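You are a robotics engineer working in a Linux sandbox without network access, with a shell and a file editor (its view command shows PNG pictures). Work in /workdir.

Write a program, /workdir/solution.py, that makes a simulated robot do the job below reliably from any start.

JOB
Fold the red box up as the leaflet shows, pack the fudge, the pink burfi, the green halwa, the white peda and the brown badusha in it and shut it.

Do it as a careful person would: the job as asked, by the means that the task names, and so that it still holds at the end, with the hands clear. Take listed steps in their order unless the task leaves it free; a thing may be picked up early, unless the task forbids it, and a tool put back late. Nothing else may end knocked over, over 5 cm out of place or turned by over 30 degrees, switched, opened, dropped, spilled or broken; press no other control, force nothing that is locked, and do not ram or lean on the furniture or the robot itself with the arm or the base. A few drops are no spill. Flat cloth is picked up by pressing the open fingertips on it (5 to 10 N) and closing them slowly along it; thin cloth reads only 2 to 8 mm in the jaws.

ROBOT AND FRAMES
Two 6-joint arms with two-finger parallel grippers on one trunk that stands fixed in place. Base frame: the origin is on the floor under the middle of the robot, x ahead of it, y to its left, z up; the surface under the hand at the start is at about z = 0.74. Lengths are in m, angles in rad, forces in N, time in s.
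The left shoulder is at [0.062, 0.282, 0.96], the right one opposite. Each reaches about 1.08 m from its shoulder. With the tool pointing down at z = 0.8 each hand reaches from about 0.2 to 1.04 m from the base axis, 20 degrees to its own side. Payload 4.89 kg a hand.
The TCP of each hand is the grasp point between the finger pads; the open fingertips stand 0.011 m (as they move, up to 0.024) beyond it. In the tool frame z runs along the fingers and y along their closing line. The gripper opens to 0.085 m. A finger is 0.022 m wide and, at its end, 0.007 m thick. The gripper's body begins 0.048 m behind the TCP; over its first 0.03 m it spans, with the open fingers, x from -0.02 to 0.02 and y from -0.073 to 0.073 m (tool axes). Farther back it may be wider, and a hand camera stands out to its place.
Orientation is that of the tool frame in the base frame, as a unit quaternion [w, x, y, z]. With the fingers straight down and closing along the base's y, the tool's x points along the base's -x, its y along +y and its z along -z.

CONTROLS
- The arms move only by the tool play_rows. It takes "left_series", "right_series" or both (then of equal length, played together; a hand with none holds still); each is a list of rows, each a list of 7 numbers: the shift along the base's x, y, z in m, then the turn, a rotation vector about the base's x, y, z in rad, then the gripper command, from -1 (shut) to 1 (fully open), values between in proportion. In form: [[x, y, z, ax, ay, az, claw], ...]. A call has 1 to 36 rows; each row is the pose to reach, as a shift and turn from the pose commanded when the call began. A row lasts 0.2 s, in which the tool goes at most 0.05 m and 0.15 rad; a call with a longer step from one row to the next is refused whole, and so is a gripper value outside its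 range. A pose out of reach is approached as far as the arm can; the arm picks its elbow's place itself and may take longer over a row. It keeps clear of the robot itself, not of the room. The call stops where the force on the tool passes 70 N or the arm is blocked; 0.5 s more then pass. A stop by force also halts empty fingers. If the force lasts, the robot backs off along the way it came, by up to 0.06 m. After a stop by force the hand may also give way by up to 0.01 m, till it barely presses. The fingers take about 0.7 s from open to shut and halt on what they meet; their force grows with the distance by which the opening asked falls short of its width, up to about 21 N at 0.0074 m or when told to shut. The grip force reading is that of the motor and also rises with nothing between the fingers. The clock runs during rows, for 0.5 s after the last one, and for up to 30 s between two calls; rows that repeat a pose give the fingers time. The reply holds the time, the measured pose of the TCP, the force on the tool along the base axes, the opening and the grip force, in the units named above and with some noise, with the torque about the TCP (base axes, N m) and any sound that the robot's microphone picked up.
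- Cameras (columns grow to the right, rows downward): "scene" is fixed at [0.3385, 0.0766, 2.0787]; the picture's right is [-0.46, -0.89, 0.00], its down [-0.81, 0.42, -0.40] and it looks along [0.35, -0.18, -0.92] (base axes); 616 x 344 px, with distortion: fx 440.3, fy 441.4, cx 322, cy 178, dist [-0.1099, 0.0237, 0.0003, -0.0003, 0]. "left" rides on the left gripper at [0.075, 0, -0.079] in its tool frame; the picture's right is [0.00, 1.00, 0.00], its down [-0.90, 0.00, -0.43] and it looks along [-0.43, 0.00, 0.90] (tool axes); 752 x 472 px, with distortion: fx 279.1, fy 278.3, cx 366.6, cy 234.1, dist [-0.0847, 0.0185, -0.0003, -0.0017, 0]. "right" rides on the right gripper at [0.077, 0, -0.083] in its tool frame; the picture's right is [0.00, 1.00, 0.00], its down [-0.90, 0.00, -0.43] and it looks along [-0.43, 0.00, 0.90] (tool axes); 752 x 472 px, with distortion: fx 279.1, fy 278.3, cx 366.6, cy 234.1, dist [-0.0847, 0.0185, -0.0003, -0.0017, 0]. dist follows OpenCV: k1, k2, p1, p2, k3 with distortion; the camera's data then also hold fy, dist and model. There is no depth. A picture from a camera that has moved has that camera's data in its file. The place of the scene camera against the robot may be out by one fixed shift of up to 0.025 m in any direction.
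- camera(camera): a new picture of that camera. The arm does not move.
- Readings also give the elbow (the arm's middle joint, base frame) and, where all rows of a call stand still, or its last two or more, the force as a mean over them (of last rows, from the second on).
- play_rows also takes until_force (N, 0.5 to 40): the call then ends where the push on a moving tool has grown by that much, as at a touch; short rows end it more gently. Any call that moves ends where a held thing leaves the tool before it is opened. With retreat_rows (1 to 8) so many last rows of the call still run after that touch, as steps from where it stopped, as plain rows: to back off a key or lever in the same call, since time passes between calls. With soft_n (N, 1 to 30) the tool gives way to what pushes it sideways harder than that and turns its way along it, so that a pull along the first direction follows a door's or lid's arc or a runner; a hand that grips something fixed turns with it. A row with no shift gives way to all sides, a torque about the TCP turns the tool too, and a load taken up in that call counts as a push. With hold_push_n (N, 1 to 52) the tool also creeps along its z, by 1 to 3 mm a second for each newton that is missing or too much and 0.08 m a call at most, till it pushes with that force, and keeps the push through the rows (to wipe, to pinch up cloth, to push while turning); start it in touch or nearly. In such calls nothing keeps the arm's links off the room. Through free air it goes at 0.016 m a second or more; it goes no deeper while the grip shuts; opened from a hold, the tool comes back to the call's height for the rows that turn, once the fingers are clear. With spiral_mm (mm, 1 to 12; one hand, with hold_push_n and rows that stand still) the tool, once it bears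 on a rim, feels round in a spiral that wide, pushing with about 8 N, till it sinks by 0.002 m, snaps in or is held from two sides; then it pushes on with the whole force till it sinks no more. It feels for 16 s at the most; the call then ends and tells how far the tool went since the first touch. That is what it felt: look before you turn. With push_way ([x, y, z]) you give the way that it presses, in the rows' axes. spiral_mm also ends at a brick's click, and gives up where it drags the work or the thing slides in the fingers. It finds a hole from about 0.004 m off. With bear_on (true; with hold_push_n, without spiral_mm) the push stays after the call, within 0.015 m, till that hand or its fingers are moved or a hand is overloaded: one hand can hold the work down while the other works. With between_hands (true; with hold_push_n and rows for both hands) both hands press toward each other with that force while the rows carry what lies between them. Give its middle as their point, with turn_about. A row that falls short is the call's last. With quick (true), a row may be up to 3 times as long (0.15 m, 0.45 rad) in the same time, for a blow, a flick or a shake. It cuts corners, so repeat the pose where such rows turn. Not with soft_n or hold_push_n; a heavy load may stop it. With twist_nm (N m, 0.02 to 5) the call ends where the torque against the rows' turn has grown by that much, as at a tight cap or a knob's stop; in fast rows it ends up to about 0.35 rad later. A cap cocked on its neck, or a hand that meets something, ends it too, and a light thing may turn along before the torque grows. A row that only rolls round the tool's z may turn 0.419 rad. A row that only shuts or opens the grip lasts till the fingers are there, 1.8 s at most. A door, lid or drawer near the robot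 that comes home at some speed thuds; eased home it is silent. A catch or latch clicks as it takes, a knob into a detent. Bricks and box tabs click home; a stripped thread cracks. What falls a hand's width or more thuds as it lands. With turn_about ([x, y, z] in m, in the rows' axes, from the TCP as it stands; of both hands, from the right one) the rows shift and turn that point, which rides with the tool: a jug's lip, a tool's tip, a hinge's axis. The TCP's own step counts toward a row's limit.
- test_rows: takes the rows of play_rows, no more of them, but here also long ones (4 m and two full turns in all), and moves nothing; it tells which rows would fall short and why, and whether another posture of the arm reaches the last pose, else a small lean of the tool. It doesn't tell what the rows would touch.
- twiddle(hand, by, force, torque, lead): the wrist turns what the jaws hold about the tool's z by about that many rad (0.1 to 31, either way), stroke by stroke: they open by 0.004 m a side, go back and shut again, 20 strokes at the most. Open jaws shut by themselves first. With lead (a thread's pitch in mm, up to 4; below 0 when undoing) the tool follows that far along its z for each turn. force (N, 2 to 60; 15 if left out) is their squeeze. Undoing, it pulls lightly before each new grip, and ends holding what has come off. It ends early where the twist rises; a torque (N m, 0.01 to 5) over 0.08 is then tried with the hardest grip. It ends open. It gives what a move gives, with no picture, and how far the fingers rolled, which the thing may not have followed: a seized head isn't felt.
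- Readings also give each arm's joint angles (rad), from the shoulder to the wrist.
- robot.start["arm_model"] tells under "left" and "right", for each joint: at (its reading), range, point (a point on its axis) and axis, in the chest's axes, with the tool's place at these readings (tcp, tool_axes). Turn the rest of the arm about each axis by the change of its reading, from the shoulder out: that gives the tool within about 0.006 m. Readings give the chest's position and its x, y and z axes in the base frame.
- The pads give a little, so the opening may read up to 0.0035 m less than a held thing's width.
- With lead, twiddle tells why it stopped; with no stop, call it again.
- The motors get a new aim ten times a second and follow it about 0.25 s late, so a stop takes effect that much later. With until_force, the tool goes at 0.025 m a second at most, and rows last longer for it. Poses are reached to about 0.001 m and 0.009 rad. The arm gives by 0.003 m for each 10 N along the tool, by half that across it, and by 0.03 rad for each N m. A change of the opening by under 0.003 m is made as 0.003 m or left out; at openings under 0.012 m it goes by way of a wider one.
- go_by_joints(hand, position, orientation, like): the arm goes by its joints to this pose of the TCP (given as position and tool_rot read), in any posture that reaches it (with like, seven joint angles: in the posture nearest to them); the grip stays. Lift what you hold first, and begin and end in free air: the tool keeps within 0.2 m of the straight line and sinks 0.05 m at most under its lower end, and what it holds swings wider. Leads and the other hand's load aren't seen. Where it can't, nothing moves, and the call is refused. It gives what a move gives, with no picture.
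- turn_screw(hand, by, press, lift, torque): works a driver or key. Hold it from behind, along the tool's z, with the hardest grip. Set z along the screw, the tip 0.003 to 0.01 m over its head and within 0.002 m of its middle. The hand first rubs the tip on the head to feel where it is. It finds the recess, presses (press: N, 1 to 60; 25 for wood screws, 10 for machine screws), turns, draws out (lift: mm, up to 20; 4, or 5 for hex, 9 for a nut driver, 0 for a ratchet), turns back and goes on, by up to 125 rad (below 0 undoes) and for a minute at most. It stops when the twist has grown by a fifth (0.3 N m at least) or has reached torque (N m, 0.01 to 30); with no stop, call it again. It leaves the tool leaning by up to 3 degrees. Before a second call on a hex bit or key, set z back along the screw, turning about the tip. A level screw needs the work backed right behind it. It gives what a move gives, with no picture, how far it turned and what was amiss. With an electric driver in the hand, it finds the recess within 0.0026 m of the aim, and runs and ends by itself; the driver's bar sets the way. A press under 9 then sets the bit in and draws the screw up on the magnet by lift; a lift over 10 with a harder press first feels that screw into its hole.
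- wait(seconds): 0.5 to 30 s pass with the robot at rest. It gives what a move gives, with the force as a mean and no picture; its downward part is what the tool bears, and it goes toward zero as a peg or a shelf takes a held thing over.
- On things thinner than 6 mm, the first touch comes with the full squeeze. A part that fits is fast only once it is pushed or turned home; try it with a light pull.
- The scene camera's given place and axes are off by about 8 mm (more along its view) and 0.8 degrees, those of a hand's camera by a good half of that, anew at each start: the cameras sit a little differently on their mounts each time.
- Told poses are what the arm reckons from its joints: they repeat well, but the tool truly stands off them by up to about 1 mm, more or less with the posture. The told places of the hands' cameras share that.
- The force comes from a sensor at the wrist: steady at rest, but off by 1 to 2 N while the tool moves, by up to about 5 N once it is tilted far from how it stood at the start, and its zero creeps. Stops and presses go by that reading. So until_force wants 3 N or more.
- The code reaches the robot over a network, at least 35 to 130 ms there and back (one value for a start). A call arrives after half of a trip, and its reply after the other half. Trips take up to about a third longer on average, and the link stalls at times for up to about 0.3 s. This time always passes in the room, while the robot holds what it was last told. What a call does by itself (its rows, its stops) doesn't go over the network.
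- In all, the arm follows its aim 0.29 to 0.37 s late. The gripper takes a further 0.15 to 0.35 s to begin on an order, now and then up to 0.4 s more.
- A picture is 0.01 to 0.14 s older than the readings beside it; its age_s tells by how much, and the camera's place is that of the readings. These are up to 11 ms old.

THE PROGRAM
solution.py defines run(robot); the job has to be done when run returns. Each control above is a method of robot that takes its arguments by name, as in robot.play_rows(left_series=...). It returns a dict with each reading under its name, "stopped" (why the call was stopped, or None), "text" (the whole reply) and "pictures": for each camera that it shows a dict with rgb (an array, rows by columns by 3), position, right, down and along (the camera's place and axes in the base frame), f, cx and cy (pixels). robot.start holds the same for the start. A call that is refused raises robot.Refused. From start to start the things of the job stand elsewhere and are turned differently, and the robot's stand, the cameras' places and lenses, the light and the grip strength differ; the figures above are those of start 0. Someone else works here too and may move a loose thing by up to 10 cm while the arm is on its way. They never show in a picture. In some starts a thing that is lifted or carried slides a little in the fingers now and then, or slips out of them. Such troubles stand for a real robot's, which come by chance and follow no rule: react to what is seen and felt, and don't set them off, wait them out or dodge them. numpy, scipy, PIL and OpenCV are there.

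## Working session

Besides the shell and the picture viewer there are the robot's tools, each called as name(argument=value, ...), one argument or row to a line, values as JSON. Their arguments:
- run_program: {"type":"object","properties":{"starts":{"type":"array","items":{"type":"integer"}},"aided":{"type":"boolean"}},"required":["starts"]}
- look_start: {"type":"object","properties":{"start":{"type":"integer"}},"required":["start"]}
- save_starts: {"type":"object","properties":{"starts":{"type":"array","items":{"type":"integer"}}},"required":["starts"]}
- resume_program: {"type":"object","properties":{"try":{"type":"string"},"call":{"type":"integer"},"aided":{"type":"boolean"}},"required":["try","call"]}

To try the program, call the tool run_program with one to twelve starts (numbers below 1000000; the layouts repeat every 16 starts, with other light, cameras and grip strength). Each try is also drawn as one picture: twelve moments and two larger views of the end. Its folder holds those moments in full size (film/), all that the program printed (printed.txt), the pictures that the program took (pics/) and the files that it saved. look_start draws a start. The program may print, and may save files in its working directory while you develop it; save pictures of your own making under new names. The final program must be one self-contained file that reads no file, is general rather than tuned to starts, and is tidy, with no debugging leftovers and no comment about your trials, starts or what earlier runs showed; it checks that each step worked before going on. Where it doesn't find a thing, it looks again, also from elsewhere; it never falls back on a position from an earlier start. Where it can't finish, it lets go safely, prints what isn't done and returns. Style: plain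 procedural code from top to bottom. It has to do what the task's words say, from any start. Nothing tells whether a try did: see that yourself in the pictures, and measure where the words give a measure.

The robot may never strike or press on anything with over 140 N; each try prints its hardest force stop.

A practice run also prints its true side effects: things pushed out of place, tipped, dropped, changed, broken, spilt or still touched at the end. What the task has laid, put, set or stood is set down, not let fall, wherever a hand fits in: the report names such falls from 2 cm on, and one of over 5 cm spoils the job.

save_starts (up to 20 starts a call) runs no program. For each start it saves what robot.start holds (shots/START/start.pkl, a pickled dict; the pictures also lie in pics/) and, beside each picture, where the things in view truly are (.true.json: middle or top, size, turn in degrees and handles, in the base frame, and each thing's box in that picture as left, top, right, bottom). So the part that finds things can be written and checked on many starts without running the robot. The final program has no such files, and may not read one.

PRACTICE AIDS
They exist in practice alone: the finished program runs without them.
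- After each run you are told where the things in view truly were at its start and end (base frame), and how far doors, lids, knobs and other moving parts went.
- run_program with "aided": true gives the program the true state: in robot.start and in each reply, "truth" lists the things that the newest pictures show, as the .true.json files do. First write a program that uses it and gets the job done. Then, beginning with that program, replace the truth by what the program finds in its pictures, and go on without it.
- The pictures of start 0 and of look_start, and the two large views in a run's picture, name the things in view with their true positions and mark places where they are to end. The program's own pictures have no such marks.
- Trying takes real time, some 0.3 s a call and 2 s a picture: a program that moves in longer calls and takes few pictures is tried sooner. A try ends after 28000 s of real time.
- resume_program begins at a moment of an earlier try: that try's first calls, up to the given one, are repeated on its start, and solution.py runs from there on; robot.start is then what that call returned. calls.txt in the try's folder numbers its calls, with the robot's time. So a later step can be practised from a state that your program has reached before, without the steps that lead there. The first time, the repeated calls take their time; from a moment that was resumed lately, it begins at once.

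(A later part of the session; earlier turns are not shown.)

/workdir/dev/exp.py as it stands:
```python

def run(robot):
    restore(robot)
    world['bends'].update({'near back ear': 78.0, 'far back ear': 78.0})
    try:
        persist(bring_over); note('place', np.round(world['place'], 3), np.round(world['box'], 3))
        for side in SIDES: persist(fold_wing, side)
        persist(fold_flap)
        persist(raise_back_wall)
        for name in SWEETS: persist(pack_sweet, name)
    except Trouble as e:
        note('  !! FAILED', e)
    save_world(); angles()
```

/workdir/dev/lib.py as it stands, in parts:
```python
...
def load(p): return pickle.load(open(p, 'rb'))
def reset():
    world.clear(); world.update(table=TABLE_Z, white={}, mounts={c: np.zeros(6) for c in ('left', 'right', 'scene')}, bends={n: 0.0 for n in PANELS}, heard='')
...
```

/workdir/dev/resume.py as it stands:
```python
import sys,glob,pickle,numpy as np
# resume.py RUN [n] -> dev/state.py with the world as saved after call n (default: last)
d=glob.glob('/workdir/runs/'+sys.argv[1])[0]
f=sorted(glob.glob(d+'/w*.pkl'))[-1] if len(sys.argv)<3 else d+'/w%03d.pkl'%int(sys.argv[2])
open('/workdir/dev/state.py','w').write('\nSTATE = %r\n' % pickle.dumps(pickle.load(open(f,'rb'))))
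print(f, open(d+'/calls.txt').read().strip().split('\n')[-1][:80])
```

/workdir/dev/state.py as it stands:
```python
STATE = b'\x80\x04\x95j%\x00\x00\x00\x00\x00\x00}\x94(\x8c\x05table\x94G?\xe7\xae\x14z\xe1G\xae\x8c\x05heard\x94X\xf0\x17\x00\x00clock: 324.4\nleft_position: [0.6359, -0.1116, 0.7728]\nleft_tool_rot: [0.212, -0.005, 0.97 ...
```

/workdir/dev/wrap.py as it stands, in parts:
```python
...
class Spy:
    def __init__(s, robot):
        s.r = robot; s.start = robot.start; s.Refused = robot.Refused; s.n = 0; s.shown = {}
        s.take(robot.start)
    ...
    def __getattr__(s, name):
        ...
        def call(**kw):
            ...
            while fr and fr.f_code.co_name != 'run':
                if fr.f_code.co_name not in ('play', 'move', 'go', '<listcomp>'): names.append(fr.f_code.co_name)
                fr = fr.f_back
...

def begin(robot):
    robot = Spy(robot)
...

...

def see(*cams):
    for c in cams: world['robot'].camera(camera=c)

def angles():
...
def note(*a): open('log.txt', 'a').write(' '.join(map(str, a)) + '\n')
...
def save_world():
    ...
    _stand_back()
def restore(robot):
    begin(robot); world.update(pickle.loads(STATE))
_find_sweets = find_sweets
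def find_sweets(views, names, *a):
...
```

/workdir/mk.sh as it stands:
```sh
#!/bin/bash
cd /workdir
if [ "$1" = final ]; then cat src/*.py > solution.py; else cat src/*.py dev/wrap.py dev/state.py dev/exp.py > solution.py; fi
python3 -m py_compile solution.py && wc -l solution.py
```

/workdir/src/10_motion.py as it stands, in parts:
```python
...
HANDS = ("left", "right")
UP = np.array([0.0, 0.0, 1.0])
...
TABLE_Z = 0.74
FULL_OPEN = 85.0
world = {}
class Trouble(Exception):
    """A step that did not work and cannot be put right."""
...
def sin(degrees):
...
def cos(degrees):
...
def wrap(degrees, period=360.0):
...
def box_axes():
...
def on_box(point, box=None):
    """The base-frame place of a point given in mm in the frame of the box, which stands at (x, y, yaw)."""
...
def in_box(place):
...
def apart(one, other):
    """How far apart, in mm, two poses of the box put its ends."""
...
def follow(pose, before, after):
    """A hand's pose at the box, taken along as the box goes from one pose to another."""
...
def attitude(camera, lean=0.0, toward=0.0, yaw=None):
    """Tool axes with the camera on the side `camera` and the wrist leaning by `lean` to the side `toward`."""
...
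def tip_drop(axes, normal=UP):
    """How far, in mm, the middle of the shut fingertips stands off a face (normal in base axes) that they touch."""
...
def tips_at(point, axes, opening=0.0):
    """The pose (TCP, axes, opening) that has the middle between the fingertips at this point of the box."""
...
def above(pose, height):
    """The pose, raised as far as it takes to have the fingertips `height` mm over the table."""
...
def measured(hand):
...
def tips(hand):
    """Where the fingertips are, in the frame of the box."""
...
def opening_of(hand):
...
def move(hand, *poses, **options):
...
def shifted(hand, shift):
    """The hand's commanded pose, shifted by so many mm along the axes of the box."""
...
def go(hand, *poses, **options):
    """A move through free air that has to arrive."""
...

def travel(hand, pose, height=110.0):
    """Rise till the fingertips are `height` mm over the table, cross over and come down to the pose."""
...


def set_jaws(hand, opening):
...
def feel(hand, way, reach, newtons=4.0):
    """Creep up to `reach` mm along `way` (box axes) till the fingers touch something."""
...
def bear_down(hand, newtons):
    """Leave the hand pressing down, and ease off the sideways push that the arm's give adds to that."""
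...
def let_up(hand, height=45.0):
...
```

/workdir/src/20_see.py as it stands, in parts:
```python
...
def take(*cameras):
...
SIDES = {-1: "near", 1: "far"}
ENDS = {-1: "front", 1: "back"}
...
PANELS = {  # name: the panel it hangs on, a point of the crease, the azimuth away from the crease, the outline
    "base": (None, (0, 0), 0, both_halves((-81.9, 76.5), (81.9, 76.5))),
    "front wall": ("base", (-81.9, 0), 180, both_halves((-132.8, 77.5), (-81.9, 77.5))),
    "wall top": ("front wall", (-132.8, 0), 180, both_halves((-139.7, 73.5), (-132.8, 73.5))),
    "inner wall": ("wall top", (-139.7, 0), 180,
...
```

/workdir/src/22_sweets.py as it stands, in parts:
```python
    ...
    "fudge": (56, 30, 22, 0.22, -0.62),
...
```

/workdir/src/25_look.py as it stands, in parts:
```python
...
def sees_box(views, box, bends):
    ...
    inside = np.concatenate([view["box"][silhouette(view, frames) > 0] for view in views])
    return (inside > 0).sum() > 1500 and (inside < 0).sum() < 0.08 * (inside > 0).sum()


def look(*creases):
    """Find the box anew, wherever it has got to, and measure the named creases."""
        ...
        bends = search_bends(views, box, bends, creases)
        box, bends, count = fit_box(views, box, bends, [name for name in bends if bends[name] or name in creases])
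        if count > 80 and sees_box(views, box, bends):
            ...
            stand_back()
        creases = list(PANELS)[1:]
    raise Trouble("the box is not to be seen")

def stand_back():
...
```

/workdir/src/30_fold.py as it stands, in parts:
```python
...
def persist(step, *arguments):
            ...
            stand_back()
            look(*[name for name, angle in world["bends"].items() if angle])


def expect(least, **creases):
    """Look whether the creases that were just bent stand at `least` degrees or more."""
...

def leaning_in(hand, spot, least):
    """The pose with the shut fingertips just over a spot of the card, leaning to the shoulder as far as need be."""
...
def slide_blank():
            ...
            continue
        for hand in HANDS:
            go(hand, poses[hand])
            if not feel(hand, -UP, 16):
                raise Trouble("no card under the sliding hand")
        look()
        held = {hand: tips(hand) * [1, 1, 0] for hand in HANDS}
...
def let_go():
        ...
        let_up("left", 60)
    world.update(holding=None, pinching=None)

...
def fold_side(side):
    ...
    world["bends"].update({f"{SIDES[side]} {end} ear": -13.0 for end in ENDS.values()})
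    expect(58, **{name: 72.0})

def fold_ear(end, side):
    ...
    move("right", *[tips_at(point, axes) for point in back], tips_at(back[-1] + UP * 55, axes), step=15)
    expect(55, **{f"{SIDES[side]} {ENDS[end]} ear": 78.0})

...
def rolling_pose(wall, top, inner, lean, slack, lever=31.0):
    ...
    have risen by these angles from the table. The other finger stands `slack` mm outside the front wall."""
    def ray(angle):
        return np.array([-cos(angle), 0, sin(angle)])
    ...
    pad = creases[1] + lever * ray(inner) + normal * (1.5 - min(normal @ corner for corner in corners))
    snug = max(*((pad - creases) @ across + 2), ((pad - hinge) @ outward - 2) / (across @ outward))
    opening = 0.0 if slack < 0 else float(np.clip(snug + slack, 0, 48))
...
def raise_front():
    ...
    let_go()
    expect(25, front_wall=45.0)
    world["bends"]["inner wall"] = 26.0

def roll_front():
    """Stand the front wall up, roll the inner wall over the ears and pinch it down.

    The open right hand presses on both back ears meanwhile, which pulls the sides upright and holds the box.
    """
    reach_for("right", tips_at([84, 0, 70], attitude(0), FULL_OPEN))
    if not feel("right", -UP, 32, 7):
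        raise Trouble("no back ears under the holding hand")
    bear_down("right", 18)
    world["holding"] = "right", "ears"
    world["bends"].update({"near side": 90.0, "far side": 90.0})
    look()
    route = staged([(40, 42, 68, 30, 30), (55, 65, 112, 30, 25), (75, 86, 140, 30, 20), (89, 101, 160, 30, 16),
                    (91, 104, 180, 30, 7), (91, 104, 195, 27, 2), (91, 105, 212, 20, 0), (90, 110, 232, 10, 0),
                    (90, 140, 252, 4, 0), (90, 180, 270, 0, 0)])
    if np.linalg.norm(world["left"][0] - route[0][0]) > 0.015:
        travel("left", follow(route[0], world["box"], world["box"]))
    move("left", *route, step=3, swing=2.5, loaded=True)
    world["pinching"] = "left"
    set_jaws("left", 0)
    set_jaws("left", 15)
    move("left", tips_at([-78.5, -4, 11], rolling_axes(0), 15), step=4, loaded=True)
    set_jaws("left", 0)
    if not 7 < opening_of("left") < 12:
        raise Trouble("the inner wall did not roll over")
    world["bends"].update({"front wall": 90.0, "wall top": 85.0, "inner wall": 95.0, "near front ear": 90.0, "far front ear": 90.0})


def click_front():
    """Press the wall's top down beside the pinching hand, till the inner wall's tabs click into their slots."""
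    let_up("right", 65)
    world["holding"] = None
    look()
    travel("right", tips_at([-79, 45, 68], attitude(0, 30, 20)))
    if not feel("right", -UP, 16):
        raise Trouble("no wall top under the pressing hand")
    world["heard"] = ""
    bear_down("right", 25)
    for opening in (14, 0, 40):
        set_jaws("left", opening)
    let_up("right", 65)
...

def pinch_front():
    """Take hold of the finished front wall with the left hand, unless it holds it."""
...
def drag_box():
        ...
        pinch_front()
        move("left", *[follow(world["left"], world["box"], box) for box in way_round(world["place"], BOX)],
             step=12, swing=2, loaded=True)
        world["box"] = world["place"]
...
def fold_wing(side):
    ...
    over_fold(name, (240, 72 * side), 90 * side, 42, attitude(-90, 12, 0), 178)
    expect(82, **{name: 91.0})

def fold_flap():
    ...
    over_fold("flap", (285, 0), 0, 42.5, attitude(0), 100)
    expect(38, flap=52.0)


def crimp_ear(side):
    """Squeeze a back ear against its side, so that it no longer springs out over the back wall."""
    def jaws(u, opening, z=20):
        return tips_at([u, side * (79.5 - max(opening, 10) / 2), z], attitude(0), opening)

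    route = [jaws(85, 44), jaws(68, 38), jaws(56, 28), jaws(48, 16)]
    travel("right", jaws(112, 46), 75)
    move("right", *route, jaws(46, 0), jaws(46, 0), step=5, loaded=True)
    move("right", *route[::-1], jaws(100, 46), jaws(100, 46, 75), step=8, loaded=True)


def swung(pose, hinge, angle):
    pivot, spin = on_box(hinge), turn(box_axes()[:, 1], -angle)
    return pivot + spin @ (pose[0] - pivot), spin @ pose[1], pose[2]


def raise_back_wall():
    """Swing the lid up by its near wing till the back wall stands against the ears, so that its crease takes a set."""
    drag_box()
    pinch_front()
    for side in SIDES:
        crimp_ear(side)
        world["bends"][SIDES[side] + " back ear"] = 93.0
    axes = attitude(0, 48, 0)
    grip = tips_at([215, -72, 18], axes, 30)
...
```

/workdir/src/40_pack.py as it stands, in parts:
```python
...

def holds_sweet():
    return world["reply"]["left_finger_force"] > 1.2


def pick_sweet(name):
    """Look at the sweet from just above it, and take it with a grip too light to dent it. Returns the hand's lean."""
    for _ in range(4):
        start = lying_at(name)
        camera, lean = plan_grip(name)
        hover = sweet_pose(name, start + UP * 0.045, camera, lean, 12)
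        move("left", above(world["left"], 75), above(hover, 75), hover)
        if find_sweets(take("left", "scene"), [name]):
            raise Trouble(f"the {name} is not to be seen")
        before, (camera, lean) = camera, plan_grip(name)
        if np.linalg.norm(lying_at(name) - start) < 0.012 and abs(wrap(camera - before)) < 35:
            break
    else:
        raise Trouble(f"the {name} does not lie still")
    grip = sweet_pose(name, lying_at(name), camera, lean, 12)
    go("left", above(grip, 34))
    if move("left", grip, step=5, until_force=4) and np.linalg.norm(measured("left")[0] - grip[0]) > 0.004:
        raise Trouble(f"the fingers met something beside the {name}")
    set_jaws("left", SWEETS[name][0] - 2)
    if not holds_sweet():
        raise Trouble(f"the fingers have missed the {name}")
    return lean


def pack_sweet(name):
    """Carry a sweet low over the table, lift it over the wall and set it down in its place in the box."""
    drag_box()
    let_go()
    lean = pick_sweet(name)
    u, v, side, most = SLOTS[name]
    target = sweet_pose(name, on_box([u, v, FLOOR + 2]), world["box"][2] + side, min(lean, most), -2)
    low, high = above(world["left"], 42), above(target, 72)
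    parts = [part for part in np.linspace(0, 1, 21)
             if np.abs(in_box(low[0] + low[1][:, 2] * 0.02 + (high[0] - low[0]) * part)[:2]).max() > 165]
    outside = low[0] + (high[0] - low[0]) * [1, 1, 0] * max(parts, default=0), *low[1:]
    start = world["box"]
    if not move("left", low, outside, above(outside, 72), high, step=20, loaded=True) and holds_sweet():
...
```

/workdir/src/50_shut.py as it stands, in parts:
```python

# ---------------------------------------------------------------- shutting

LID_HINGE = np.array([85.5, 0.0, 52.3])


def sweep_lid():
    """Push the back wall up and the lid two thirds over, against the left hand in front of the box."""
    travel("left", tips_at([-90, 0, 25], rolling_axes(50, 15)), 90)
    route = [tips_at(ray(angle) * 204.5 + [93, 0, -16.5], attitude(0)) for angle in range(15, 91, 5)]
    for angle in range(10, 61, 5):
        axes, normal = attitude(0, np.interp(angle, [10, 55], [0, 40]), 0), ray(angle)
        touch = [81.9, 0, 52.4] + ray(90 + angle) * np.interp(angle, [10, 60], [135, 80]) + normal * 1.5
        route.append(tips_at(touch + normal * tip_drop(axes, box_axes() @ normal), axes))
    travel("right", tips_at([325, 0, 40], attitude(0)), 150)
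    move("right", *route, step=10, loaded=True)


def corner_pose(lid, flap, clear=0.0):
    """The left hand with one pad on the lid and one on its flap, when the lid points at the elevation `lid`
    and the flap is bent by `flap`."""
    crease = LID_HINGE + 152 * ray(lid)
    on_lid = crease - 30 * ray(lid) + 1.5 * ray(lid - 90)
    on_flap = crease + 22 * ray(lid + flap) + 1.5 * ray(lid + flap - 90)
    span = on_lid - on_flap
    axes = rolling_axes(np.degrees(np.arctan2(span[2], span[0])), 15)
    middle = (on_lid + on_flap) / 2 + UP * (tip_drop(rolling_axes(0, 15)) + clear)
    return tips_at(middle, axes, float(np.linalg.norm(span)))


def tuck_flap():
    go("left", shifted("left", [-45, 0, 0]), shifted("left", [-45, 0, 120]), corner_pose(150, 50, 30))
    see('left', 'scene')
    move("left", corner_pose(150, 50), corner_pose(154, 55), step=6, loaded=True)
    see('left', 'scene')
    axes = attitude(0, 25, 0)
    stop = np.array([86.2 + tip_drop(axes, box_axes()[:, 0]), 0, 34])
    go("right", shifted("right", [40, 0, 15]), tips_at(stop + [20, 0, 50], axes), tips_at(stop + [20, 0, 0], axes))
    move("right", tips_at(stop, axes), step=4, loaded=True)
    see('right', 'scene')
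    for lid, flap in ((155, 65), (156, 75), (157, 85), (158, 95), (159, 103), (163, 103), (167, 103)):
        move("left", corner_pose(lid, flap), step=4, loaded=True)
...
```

```bash
cd /workdir && cp -r src v/src_ctx4 && python3 - <<'EOF'
import re
def sub(path, old, new, count=1):
    s=open(path).read()
    assert s.count(old)>=1, (path, old)
    assert count!=1 or s.count(old)==1, (path, old, s.count(old))
    open(path,'w').write(s.replace(old,new))
M,S,L,F,P='src/10_motion.py','src/20_see.py','src/25_look.py','src/30_fold.py','src/40_pack.py'
sub(M,'''def travel(hand, pose''','''def work(hand, *poses, **options):
    """A move that bears on the card. Where the card leaves the fingers, which ends a call, it goes on from there."""
    for _ in range(4):
        if not move(hand, *poses, loaded=True, **options):
            return
        if "left the tool" not in world["reply"]["text"]:
            break
        poses = poses[np.argmin([np.linalg.norm(pose[0] - world[hand][0]) for pose in poses]):]
    raise Trouble(f"the {hand} hand was blocked")


def travel(hand, pose''')
sub(L,"< 0.08 * (inside > 0).sum()","< 0.15 * (inside > 0).sum()")
sub(L,'''def look(*creases):''','''def bent_creases():
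    """The creases that have been bent and are still free to spring."""
    return [name for name, angle in world["bends"].items() if angle and name not in world["locked"]]


def look(*creases):''')
sub(L,'''[name for name in bends if bends[name] or name in creases])''','''sorted({*creases, *bent_creases()}))''')
sub(L,'''creases = list(PANELS)[1:]''','''creases = [name for name in PANELS if name not in world["locked"]]''')
sub(L,'''    for hand in HANDS:
        if world["pinching"] == hand:
            set_jaws(hand, 30)
    world.update(pinching=None, holding=None)
''','''    if world["taken from"] and holds_sweet():
        set_down(world["taken from"])
    for hand in HANDS:
        if world[hand][2] < 1.5 < opening_of(hand):
            set_jaws(hand, 30)
    world.update({"pinching": False, "holding": None, "taken from": None})
''')
sub(F,'''look(*[name for name, angle in world["bends"].items() if angle])''','''look(*bent_creases())''')
s=open(F).read()
a=s.index('def expect(least'); b=s.index('def leaning_in')
s=s[:a]+'''def expect(name, angle, least):
    """Look whether the crease that was just bent, to spring back to `angle`, stands at `least` degrees or more."""
    world["bends"][name] = angle
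    overlook(name, u=200.0 if PANELS[name][0] == "lid" else 60.0)
    if world["bends"][name] < least:
        raise Trouble(f"the {name} stands at only {world['bends'][name]:.0f} degrees")


'''+s[b:]
open(F,'w').write(s)
sub(F,'expect(58, **{name: 72.0})','expect(name, 72.0, 58)')
sub(F,'''expect(55, **{f"{SIDES[side]} {ENDS[end]} ear": 78.0})''','''expect(f"{SIDES[side]} {ENDS[end]} ear", 78.0, 55)''')
sub(F,'expect(25, front_wall=45.0)','expect("front wall", 45.0, 25)')
sub(F,'expect(82, **{name: 91.0})','expect(name, 91.0, 82)')
sub(F,'expect(38, flap=52.0)','expect("flap", 52.0, 38)')
sub(F,'world.update(holding=None, pinching=None)','world.update(holding=None, pinching=False)')
sub(F,'''        world["pinching"] = "left"
        look()''','''        world["pinching"] = True
        look()''')
s=open(F).read()
s=re.sub(r'move\((.*), loaded=True\)', r'work(\1)', s)
s=s.replace('''        move("left", *[follow(world["left"], world["box"], box) for box in way_round(world["place"], BOX)],
             step=12, swing=2, loaded=True)''','''        work("left", *[follow(world["left"], world["box"], box) for box in way_round(world["place"], BOX)], step=12, swing=2)''')
a=s.index('    def ray(angle):'); b=s.index('    snug = max(')
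s=s[:a]+s[a:b].replace('ray(','forward(')+s[b:]
s=s.replace('''    def forward(angle):
        return np.array([-cos(angle), 0, sin(angle)])
''','''    def forward(angle):
        return ray(180 - angle)
''')
a=s.index('def roll_front'); b=s.index('def pinch_front')
s=s[:a]+'''def roll_front():
    """Stand the front wall up, roll the inner wall over the ears and pinch it down.

    The open right hand presses on both back ears meanwhile, which pulls the sides upright and holds the box.
    """
    reach_for("right", tips_at([84, 0, 70], attitude(0), FULL_OPEN))
    if not feel("right", -UP, 32, 7):
        raise Trouble("no back ears under the holding hand")
    bear_down("right", 18)
    world["holding"] = "right", "ears"
    world["bends"].update({"near side": 90.0, "far side": 90.0})
    look()
    route = staged([(40, 42, 68, 30, 30), (55, 65, 112, 30, 25), (75, 86, 140, 30, 20), (89, 101, 160, 30, 16),
                    (91, 104, 180, 30, 7), (91, 104, 195, 27, 2), (91, 105, 212, 20, 0), (90, 110, 232, 10, 0),
                    (90, 140, 252, 4, 0), (90, 180, 270, 0, 0)])
    if np.linalg.norm(world["left"][0] - route[0][0]) > 0.015:
        travel("left", route[0], 125)
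    world["heard"] = ""
    work("left", *route, step=3, swing=2.5)
    set_jaws("left", 0)
    set_jaws("left", 15)
    work("left", tips_at([-78.5, -4, 11], rolling_axes(0), 15), step=4)
    set_jaws("left", 0)
    if not 7 < opening_of("left") < 12:
        raise Trouble("the inner wall did not roll over")
    world["pinching"] = True
    world["bends"].update({"front wall": 90.0, "wall top": 84.0, "inner wall": 96.0, "near front ear": 90.0, "far front ear": 90.0})
    world["locked"] += ["front wall", "wall top", "inner wall", "near front ear", "far front ear"]
    let_up("right", 65)
    world["holding"] = None


def click_front():
    """Press the wall's top down beside the pinching hand, and loosen the pinch, till both tabs click into their slots."""
    pinch_front()
    look()
    for v, newtons in ((45, 25), (55, 32), (32, 40)):
        if world["heard"].count("click") >= 2:
            break
        travel("right", tips_at([tips("left")[0] - 0.3, v, 68], attitude(0, 30, 20)))
        if not feel("right", -UP, 16):
            raise Trouble("no wall top under the pressing hand")
        bear_down("right", newtons)
        for opening in (14, 0, 40):
            set_jaws("left", opening)
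        let_up("right", 65)
        set_jaws("left", 0)
    if "click" not in world["heard"]:
        raise Trouble("the inner wall's tabs did not click home")


'''+s[b:]
a=s.index('def crimp_ear'); b=s.index('def swung')
s=s[:a]+'''def crimp_ear(side):
    """Squeeze a back ear against its side, so that it no longer springs out over the back wall."""
    def jaws(u, outer, opening, z=20):
        return tips_at([u, side * (outer - max(opening, 10) / 2), z], attitude(0), opening)

    drag_box()
    pinch_front()
    route = [jaws(85, 84, 50), jaws(68, 84, 42), jaws(56, 81.5, 30), jaws(48, 79.5, 16)]
    travel("right", jaws(112, 84, 50), 75)
    work("right", *route, *[jaws(46, 79.5, 0)] * 2, step=5)
    squeezed = 5.5 < opening_of("right") < 12
    work("right", *route[::-1], jaws(100, 84, 50), jaws(100, 84, 50, 75), step=8)
    if not squeezed:
        raise Trouble(f"the right hand has missed the {SIDES[side]} back ear")
    world["bends"][SIDES[side] + " back ear"] = 93.0


'''+s[b:]
s=s.replace('''    for side in SIDES:
        crimp_ear(side)
        world["bends"][SIDES[side] + " back ear"] = 93.0
''','')
open(F,'w').write(s)

s=open(P).read()
a=s.index('def holds_sweet')
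s=s[:a]+'''def holds_sweet():
    return world["reply"]["left_finger_force"] > 1.0


def grip_lightly(name):
    """Close on the sweet, a little tighter each time, till it can be carried. A harder grip would dent it."""
    length = SWEETS[name][0]
    asked = length - 1.2
    set_jaws("left", asked)
    while world["reply"]["left_finger_force"] < 3:
        asked -= (4.8 - world["reply"]["left_finger_force"]) / 4
        if asked < length - 7:
            raise Trouble(f"the fingers have missed the {name}")
        set_jaws("left", length + 4)
        set_jaws("left", asked)


def pick_sweet(name):
    """Look at the sweet from just above it, and take it. Returns the hand's lean."""
    for _ in range(5):
        start = lying_at(name)
        camera, lean = plan_grip(name)
        hover = sweet_pose(name, start + UP * 0.045, camera, lean, 12)
        move("left", above(world["left"], 75), above(hover, 75), hover)
        if find_sweets(take("left", "scene"), [name]):
            stand_back()
            if find_sweets(take("left", "right", "scene"), [name], 0.6):
                raise Trouble(f"the {name} is not to be seen")
            continue
        before, (camera, lean) = camera, plan_grip(name)
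        if np.linalg.norm(lying_at(name) - start) < 0.012 and abs(wrap(camera - before)) < 35:
            break
    else:
        raise Trouble(f"the {name} does not lie still")
    grip = sweet_pose(name, lying_at(name), camera, lean, 12)
    go("left", above(grip, 34))
    if move("left", grip, step=5, until_force=4) and np.linalg.norm(measured("left")[0] - grip[0]) > 0.004:
        raise Trouble(f"the fingers met something beside the {name}")
    grip_lightly(name)
    world["taken from"] = world["left"]
    return lean


def set_down(pose):
    """Lower the sweet in the left hand toward this pose till it rests, and let it go."""
    pose = (*pose[:2], world["left"][2])
    move("left", above(world["left"], 72), above(pose, 72), above(pose, 22), step=15, loaded=True)
    move("left", pose, step=1.2, until_force=3)
    set_jaws("left", pose[2] + 8)
    world["taken from"] = None
    move("left", above(world["left"], 75), step=15)


def pack_sweet(name):
    """Carry a sweet low over the table, lift it over the wall and set it down in its place in the box."""
    drag_box()
    let_go()
    lean = pick_sweet(name)
    u, v, side, most = SLOTS[name]
    target = sweet_pose(name, on_box([u, v, FLOOR + 2]), world["box"][2] + side, min(lean, most), 0)
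    low, high = above(world["left"], 42), above((*target[:2], world["left"][2]), 72)
    parts = [part for part in np.linspace(0, 1, 21)
             if np.abs(in_box(low[0] + low[1][:, 2] * 0.02 + (high[0] - low[0]) * part)[:2]).max() > 165]
    outside = low[0] + (high[0] - low[0]) * [1, 1, 0] * max(parts, default=0), *low[1:]
    start = world["box"]
    if move("left", low, outside, above(outside, 72), high, step=20, loaded=True) or not holds_sweet():
        raise Trouble(f"the {name} slipped out of the fingers")
    look()
    if apart(start, world["box"]) > 15 or not holds_sweet():
        raise Trouble("the box was moved")
    set_down(follow(target, start, world["box"]))
    world["sweets"][name] = (*on_box([u, v, 0])[:2], world["box"][2] + side + 90)
    if find_sweets(take("left", "right", "scene"), [name]) or not packed(name):
        raise Trouble(f"the {name} is not in the box")


def packed(name):
    return np.abs(in_box(lying_at(name))[:2]).max() < 60
'''
open(P,'w').write(s)

open('src/50_shut.py','w').write('''

# ---------------------------------------------------------------- shutting

LID_HINGE = np.array([85.5, 0.0, 52.3])


def sweep_lid():
    """Push the back wall up and the lid two thirds over, against the left hand in front of the box."""
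    reach_for("left", tips_at([-90, 0, 25], rolling_axes(50, 15)), 90)
    route = [tips_at(ray(angle) * 204.5 + [93, 0, -16.5], attitude(0)) for angle in range(15, 91, 5)]
    for angle in range(10, 61, 5):
        axes, normal = attitude(0, np.interp(angle, [10, 55], [0, 40]), 0), ray(angle)
        touch = [81.9, 0, 52.4] + ray(90 + angle) * np.interp(angle, [10, 60], [135, 80]) + normal * 1.5
        route.append(tips_at(touch + normal * tip_drop(axes, box_axes() @ normal), axes))
    travel("right", tips_at([325, 0, 40], attitude(0)), 200)
    work("right", *route[:19], step=10)
    if move("right", *route[19:], step=5, until_force=12):
        raise Trouble("the lid's wings do not go into the box")
    world["bends"].update({"back wall": 90.0, "lid": 58.0})


def corner_pose(lid, flap, clear=0.0):
    """The left hand with one pad on the lid and one on its flap, when the lid points at the elevation `lid`
    and the flap is bent by `flap`."""
    crease = LID_HINGE + 152 * ray(lid)
    on_lid = crease - 30 * ray(lid) + 1.5 * ray(lid - 90)
    on_flap = crease + 22 * ray(lid + flap) + 1.5 * ray(lid + flap - 90)
    span = on_lid - on_flap
    axes = rolling_axes(np.degrees(np.arctan2(span[2], span[0])), 15)
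    middle = (on_lid + on_flap) / 2 + UP * (tip_drop(rolling_axes(0, 15)) + clear)
    return tips_at(middle, axes, float(np.linalg.norm(span)))


def tuck_flap():
    """Take the lid over with the left hand, bend its flap in behind the front wall and press it home.

    The right hand stands behind the back wall meanwhile, so that the box can't give way.
    """
    go("left", shifted("left", [-45, 0, 0]), shifted("left", [-45, 0, 120]), corner_pose(150, 50, 30))
    look("lid")
    work("left", corner_pose(150, 50, 30), corner_pose(150, 50), corner_pose(154, 55), step=6)
    axes = attitude(0, 25, 0)
    stop = np.array([86.2 + tip_drop(axes, box_axes()[:, 0]), 0, 34])
    go("right", shifted("right", [40, 0, 15]), tips_at(stop + [25, 0, 50], axes), tips_at(stop + [25, 0, 0], axes))
    work("right", tips_at(stop, axes), step=4)
    stages = (155, 65), (156, 75), (157, 85), (158, 95), (159, 103), (163, 103), (167, 103)
    work("left", *[corner_pose(lid, flap) for lid, flap in stages], step=2)
    on_lid = LID_HINGE + 122 * ray(167) + 1.5 * ray(77)
    work("left", *[tips_at(on_lid - 20 * ray(lean) + UP * 1.7, rolling_axes(lean, 15), 40) for lean in (25, 15, 5, -3)], step=5)
    feel("left", -UP, 32, 9)
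    home = tips("left")[2] < 62
    let_up("left", 70)
    go("right", shifted("right", [30, 0, 0]), shifted("right", [30, 0, 100]))
    if not home:
        raise Trouble("the lid's flap did not go in behind the front wall")


def shut_lid():
    drag_box()
    let_go()
    sweep_lid()
    tuck_flap()
    world["bends"].update({"back wall": 88.0, "lid": 92.0, "flap": 87.0})
    stand_back()
    look("back wall", "lid")
    if world["bends"]["back wall"] + world["bends"]["lid"] < 172:
        raise Trouble("the lid does not stay shut")
''')
open('src/60_run.py','w').write('''

# ---------------------------------------------------------------- the job

STEPS = [
    ("laying the blank out", lay_out),
    *[(f"folding the {SIDES[side]} side", fold_side, side) for side in SIDES],
    *[(f"folding the {SIDES[side]} {ENDS[end]} ear", fold_ear, end, side) for end, side in ((1, -1), (1, 1), (-1, 1), (-1, -1))],
    ("raising the front wall", raise_front),
    ("rolling the inner wall over", roll_front),
    ("locking the inner wall", click_front),
    ("drawing the box to the tray", bring_over),
    *[(f"folding the lid's {SIDES[side]} wing", fold_wing, side) for side in SIDES],
    ("folding the lid's flap", fold_flap),
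    *[(f"setting the {SIDES[side]} back ear", crimp_ear, side) for side in SIDES],
    ("raising the back wall", raise_back_wall),
    *[(f"packing the {name}", pack_sweet, name) for name in SWEETS],
    ("shutting the lid", shut_lid),
]


def run(robot):
    world.update({"robot": robot, "reply": robot.start, "table": TABLE_Z, "heard": "", "white": {},
                  "holding": None, "pinching": False, "taken from": None,
                  "mounts": {camera: np.zeros(6) for camera in (*HANDS, "scene")},
                  "bends": dict.fromkeys(PANELS, 0.0), "locked": ["base"]})
    world.update({hand: (*measured(hand), FULL_OPEN) for hand in HANDS})
    to_do = list(STEPS)
    try:
        survey()
        while to_do:
            persist(*to_do[0][1:])
            to_do.pop(0)
        print("The box is folded, packed and shut.")
    except (Trouble, robot.Refused) as trouble:
        print(f"Stopped, since {trouble}. Not done: {', '.join(step[0] for step in to_do)}.")
        stand_back()
''')
EOF
grep -n "work(\|loaded=True" src/30_fold.py | cut -c1-150
```

```text
144:    work("right", *[tips_at(point, axes) for point in route], step=8)
170:    work("right", *[tips_at(point, axes) for point in route], step=10)
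216:    work("left", tips_at([-187, 0, 9], rolling_axes(30)), *route, step=6)
217:    work("left", *route[-3:1:-2], step=8)
242:    work("left", *route, step=3, swing=2.5)
245:    work("left", tips_at([-78.5, -4, 11], rolling_axes(0), 15), step=4)
296:        work("left", *[follow(world["left"], world["box"], box) for box in way_round(world["place"], BOX)], step=12, swing=2)
345:    work("right", *route, *[jaws(46, 79.5, 0)] * 2, step=5)
347:    work("right", *route[::-1], jaws(100, 84, 50), jaws(100, 84, 50, 75), step=8)
371:    work("right", *route, step=12)
372:    work("right", *route[-2:9:-1], step=12)
```

```bash
cd /workdir && python3 - <<'EOF'
def sub(path, old, new):
    s=open(path).read(); assert s.count(old)==1,(path,old,s.count(old)); open(path,'w').write(s.replace(old,new))
sub('src/25_look.py','''        if world[hand][2] < 1.5 < opening_of(hand):
            set_jaws(hand, 30)
''','''        if opening_of(hand) > 1.5 and world["reply"][hand + "_finger_force"] > 1:
            set_jaws(hand, min(opening_of(hand) + 20, FULL_OPEN))
''')
s=open('dev/wrap.py').read()
a=s.index('def begin(robot)'); b=s.index('def see(')
s=s[:a]+s[b:]
s=s.replace('''def restore(robot):
    begin(robot); world.update(pickle.loads(STATE))
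''','')
s=s.replace("s.n = 0;","s.n = OFFSET;")
s=s.replace("('play', 'move', 'go', '<listcomp>')","('play', 'move', 'go', 'work', '<listcomp>')")
s+='''
_persist, _run = persist, run
import time
def persist(step, *a):
    world['step'] = [t[1:] for t in STEPS].index((step, *a)); save_world()
    note('STEP', world['step'], step.__name__, *a, 'call', world['robot'].n, 'cpu %.0f' % time.process_time())
    try: _persist(step, *a)
    except Trouble as e:
        note('  !! FAILED', e); raise
    if world['step'] >= LAST: world['step'] += 1; save_world(); note('STEP', world['step'], 'end call', world['robot'].n); angles(); raise Done
class Done(Exception): pass
def run(robot):
    robot = Spy(robot)
    try:
        if STATE is None: return _run(robot)
        world.update(pickle.loads(STATE), robot=robot, reply=robot.start)
        if 'left_position' not in robot.start: world['reply'] = robot.wait(seconds=0.5)
        patch()
        try:
            for t in STEPS[world['step']:]: persist(*t[1:])
        except Trouble as e: print('FAILED', e); stand_back()
    except Done: pass
'''
open('dev/wrap.py','w').write(s)
open('dev/exp.py','w').write('''
LAST = 99
def patch(): pass
''')
open('dev/resume.py','w').write('''import sys,glob,pickle,re
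# resume.py -> fresh run; resume.py RUN STEP -> dev/state.py with the world as saved before that step; prints the call
if len(sys.argv)<2: open('/workdir/dev/state.py','w').write('\\nSTATE = None; OFFSET = 0\\n'); sys.exit()
d=glob.glob('/workdir/runs/'+sys.argv[1])[0]
n=int(re.search(r'^STEP %s .*call (\\d+)'%sys.argv[2],open(d+'/log.txt').read(),re.M).group(1))
w=pickle.load(open(d+'/w%03d.pkl'%n,'rb')); w['step']=int(sys.argv[2])
open('/workdir/dev/state.py','w').write('\\nSTATE = %r; OFFSET = %d\\n' % (pickle.dumps(w),n))
print(d.split('/')[-1],'call',n)
''')
# state for shut test from 043
import pickle
w=pickle.load(open('runs/043_start8/w197.pkl','rb'))
w.update({'taken from':None,'pinching':False,'locked':['base','front wall','wall top','inner wall','near front ear','far front ear'],'step':23})
w['bends'].update({'wall top':84.,'inner wall':96.,'near front ear':90.,'far front ear':90.})
print(w['bends'],w['left'],w['right'])
open('dev/state.py','w').write('\nSTATE = %r; OFFSET = 409\n' % pickle.dumps(w))
EOF
sed -i 's/^def reset():/def reset():/; s/heard=..)$/heard="", locked=["base"])/' dev/lib.py
./mk.sh && python3 -c "
import solution as s
for i,t in enumerate(s.STEPS): print(i,t[0],end='; ')"
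```

```text
{'base': 0.0, 'front wall': np.float64(89.44040800918971), 'wall top': 84.0, 'inner wall': 96.0, 'back wall': np.float64(34.60917555106693), 'lid': np.float64(-1.8602204235192934), 'flap': np.float64(52.567309483408), 'near wing': np.float64(89.8432200542907), 'far wing': np.float64(90.07481058276122), 'near side': np.float64(93.42713401408733), 'far side': np.float64(86.56828423719982), 'near front ear': 90.0, 'near back ear': 93.0, 'far front ear': 90.0, 'far back ear': 93.0} (array([ 0.68526254, -0.05776343,  0.839     ]), array([[-0.99996618,  0.00822428,  0.        ],
       [ 0.00822428,  0.99996618,  0.        ],
       [ 0.        ,  0.        , -1.        ]]), 52.0) (array([ 0.60083201, -0.35496555,  1.004     ]), array([[-9.99969585e-01,  7.79924248e-03, -7.73780404e-18],
       [ 7.79924248e-03,  9.99969585e-01, -3.48992818e-18],
       [-3.48962520e-19, -1.49234546e-17, -1.00000000e+00]]), 0.0)
1441 solution.py
0 laying the blank out; 1 folding the near side; 2 folding the far side; 3 folding the near back ear; 4 folding the far back ear; 5 folding the far front ear; 6 folding the near front ear; 7 raising the front wall; 8 rolling the inner wall over; 9 locking the inner wall; 10 drawing the box to the tray; 11 folding the lid's near wing; 12 folding the lid's far wing; 13 folding the lid's flap; 14 setting the near back ear; 15 setting the far back ear; 16 raising the back wall; 17 packing the fudge; 18 packing the pink burfi; 19 packing the green halwa; 20 packing the white peda; 21 packing the brown badusha; 22 shutting the lid; 
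```

```bash
cd /workdir && python3 dev/resume.py && ./mk.sh
```

```text
1441 solution.py
```

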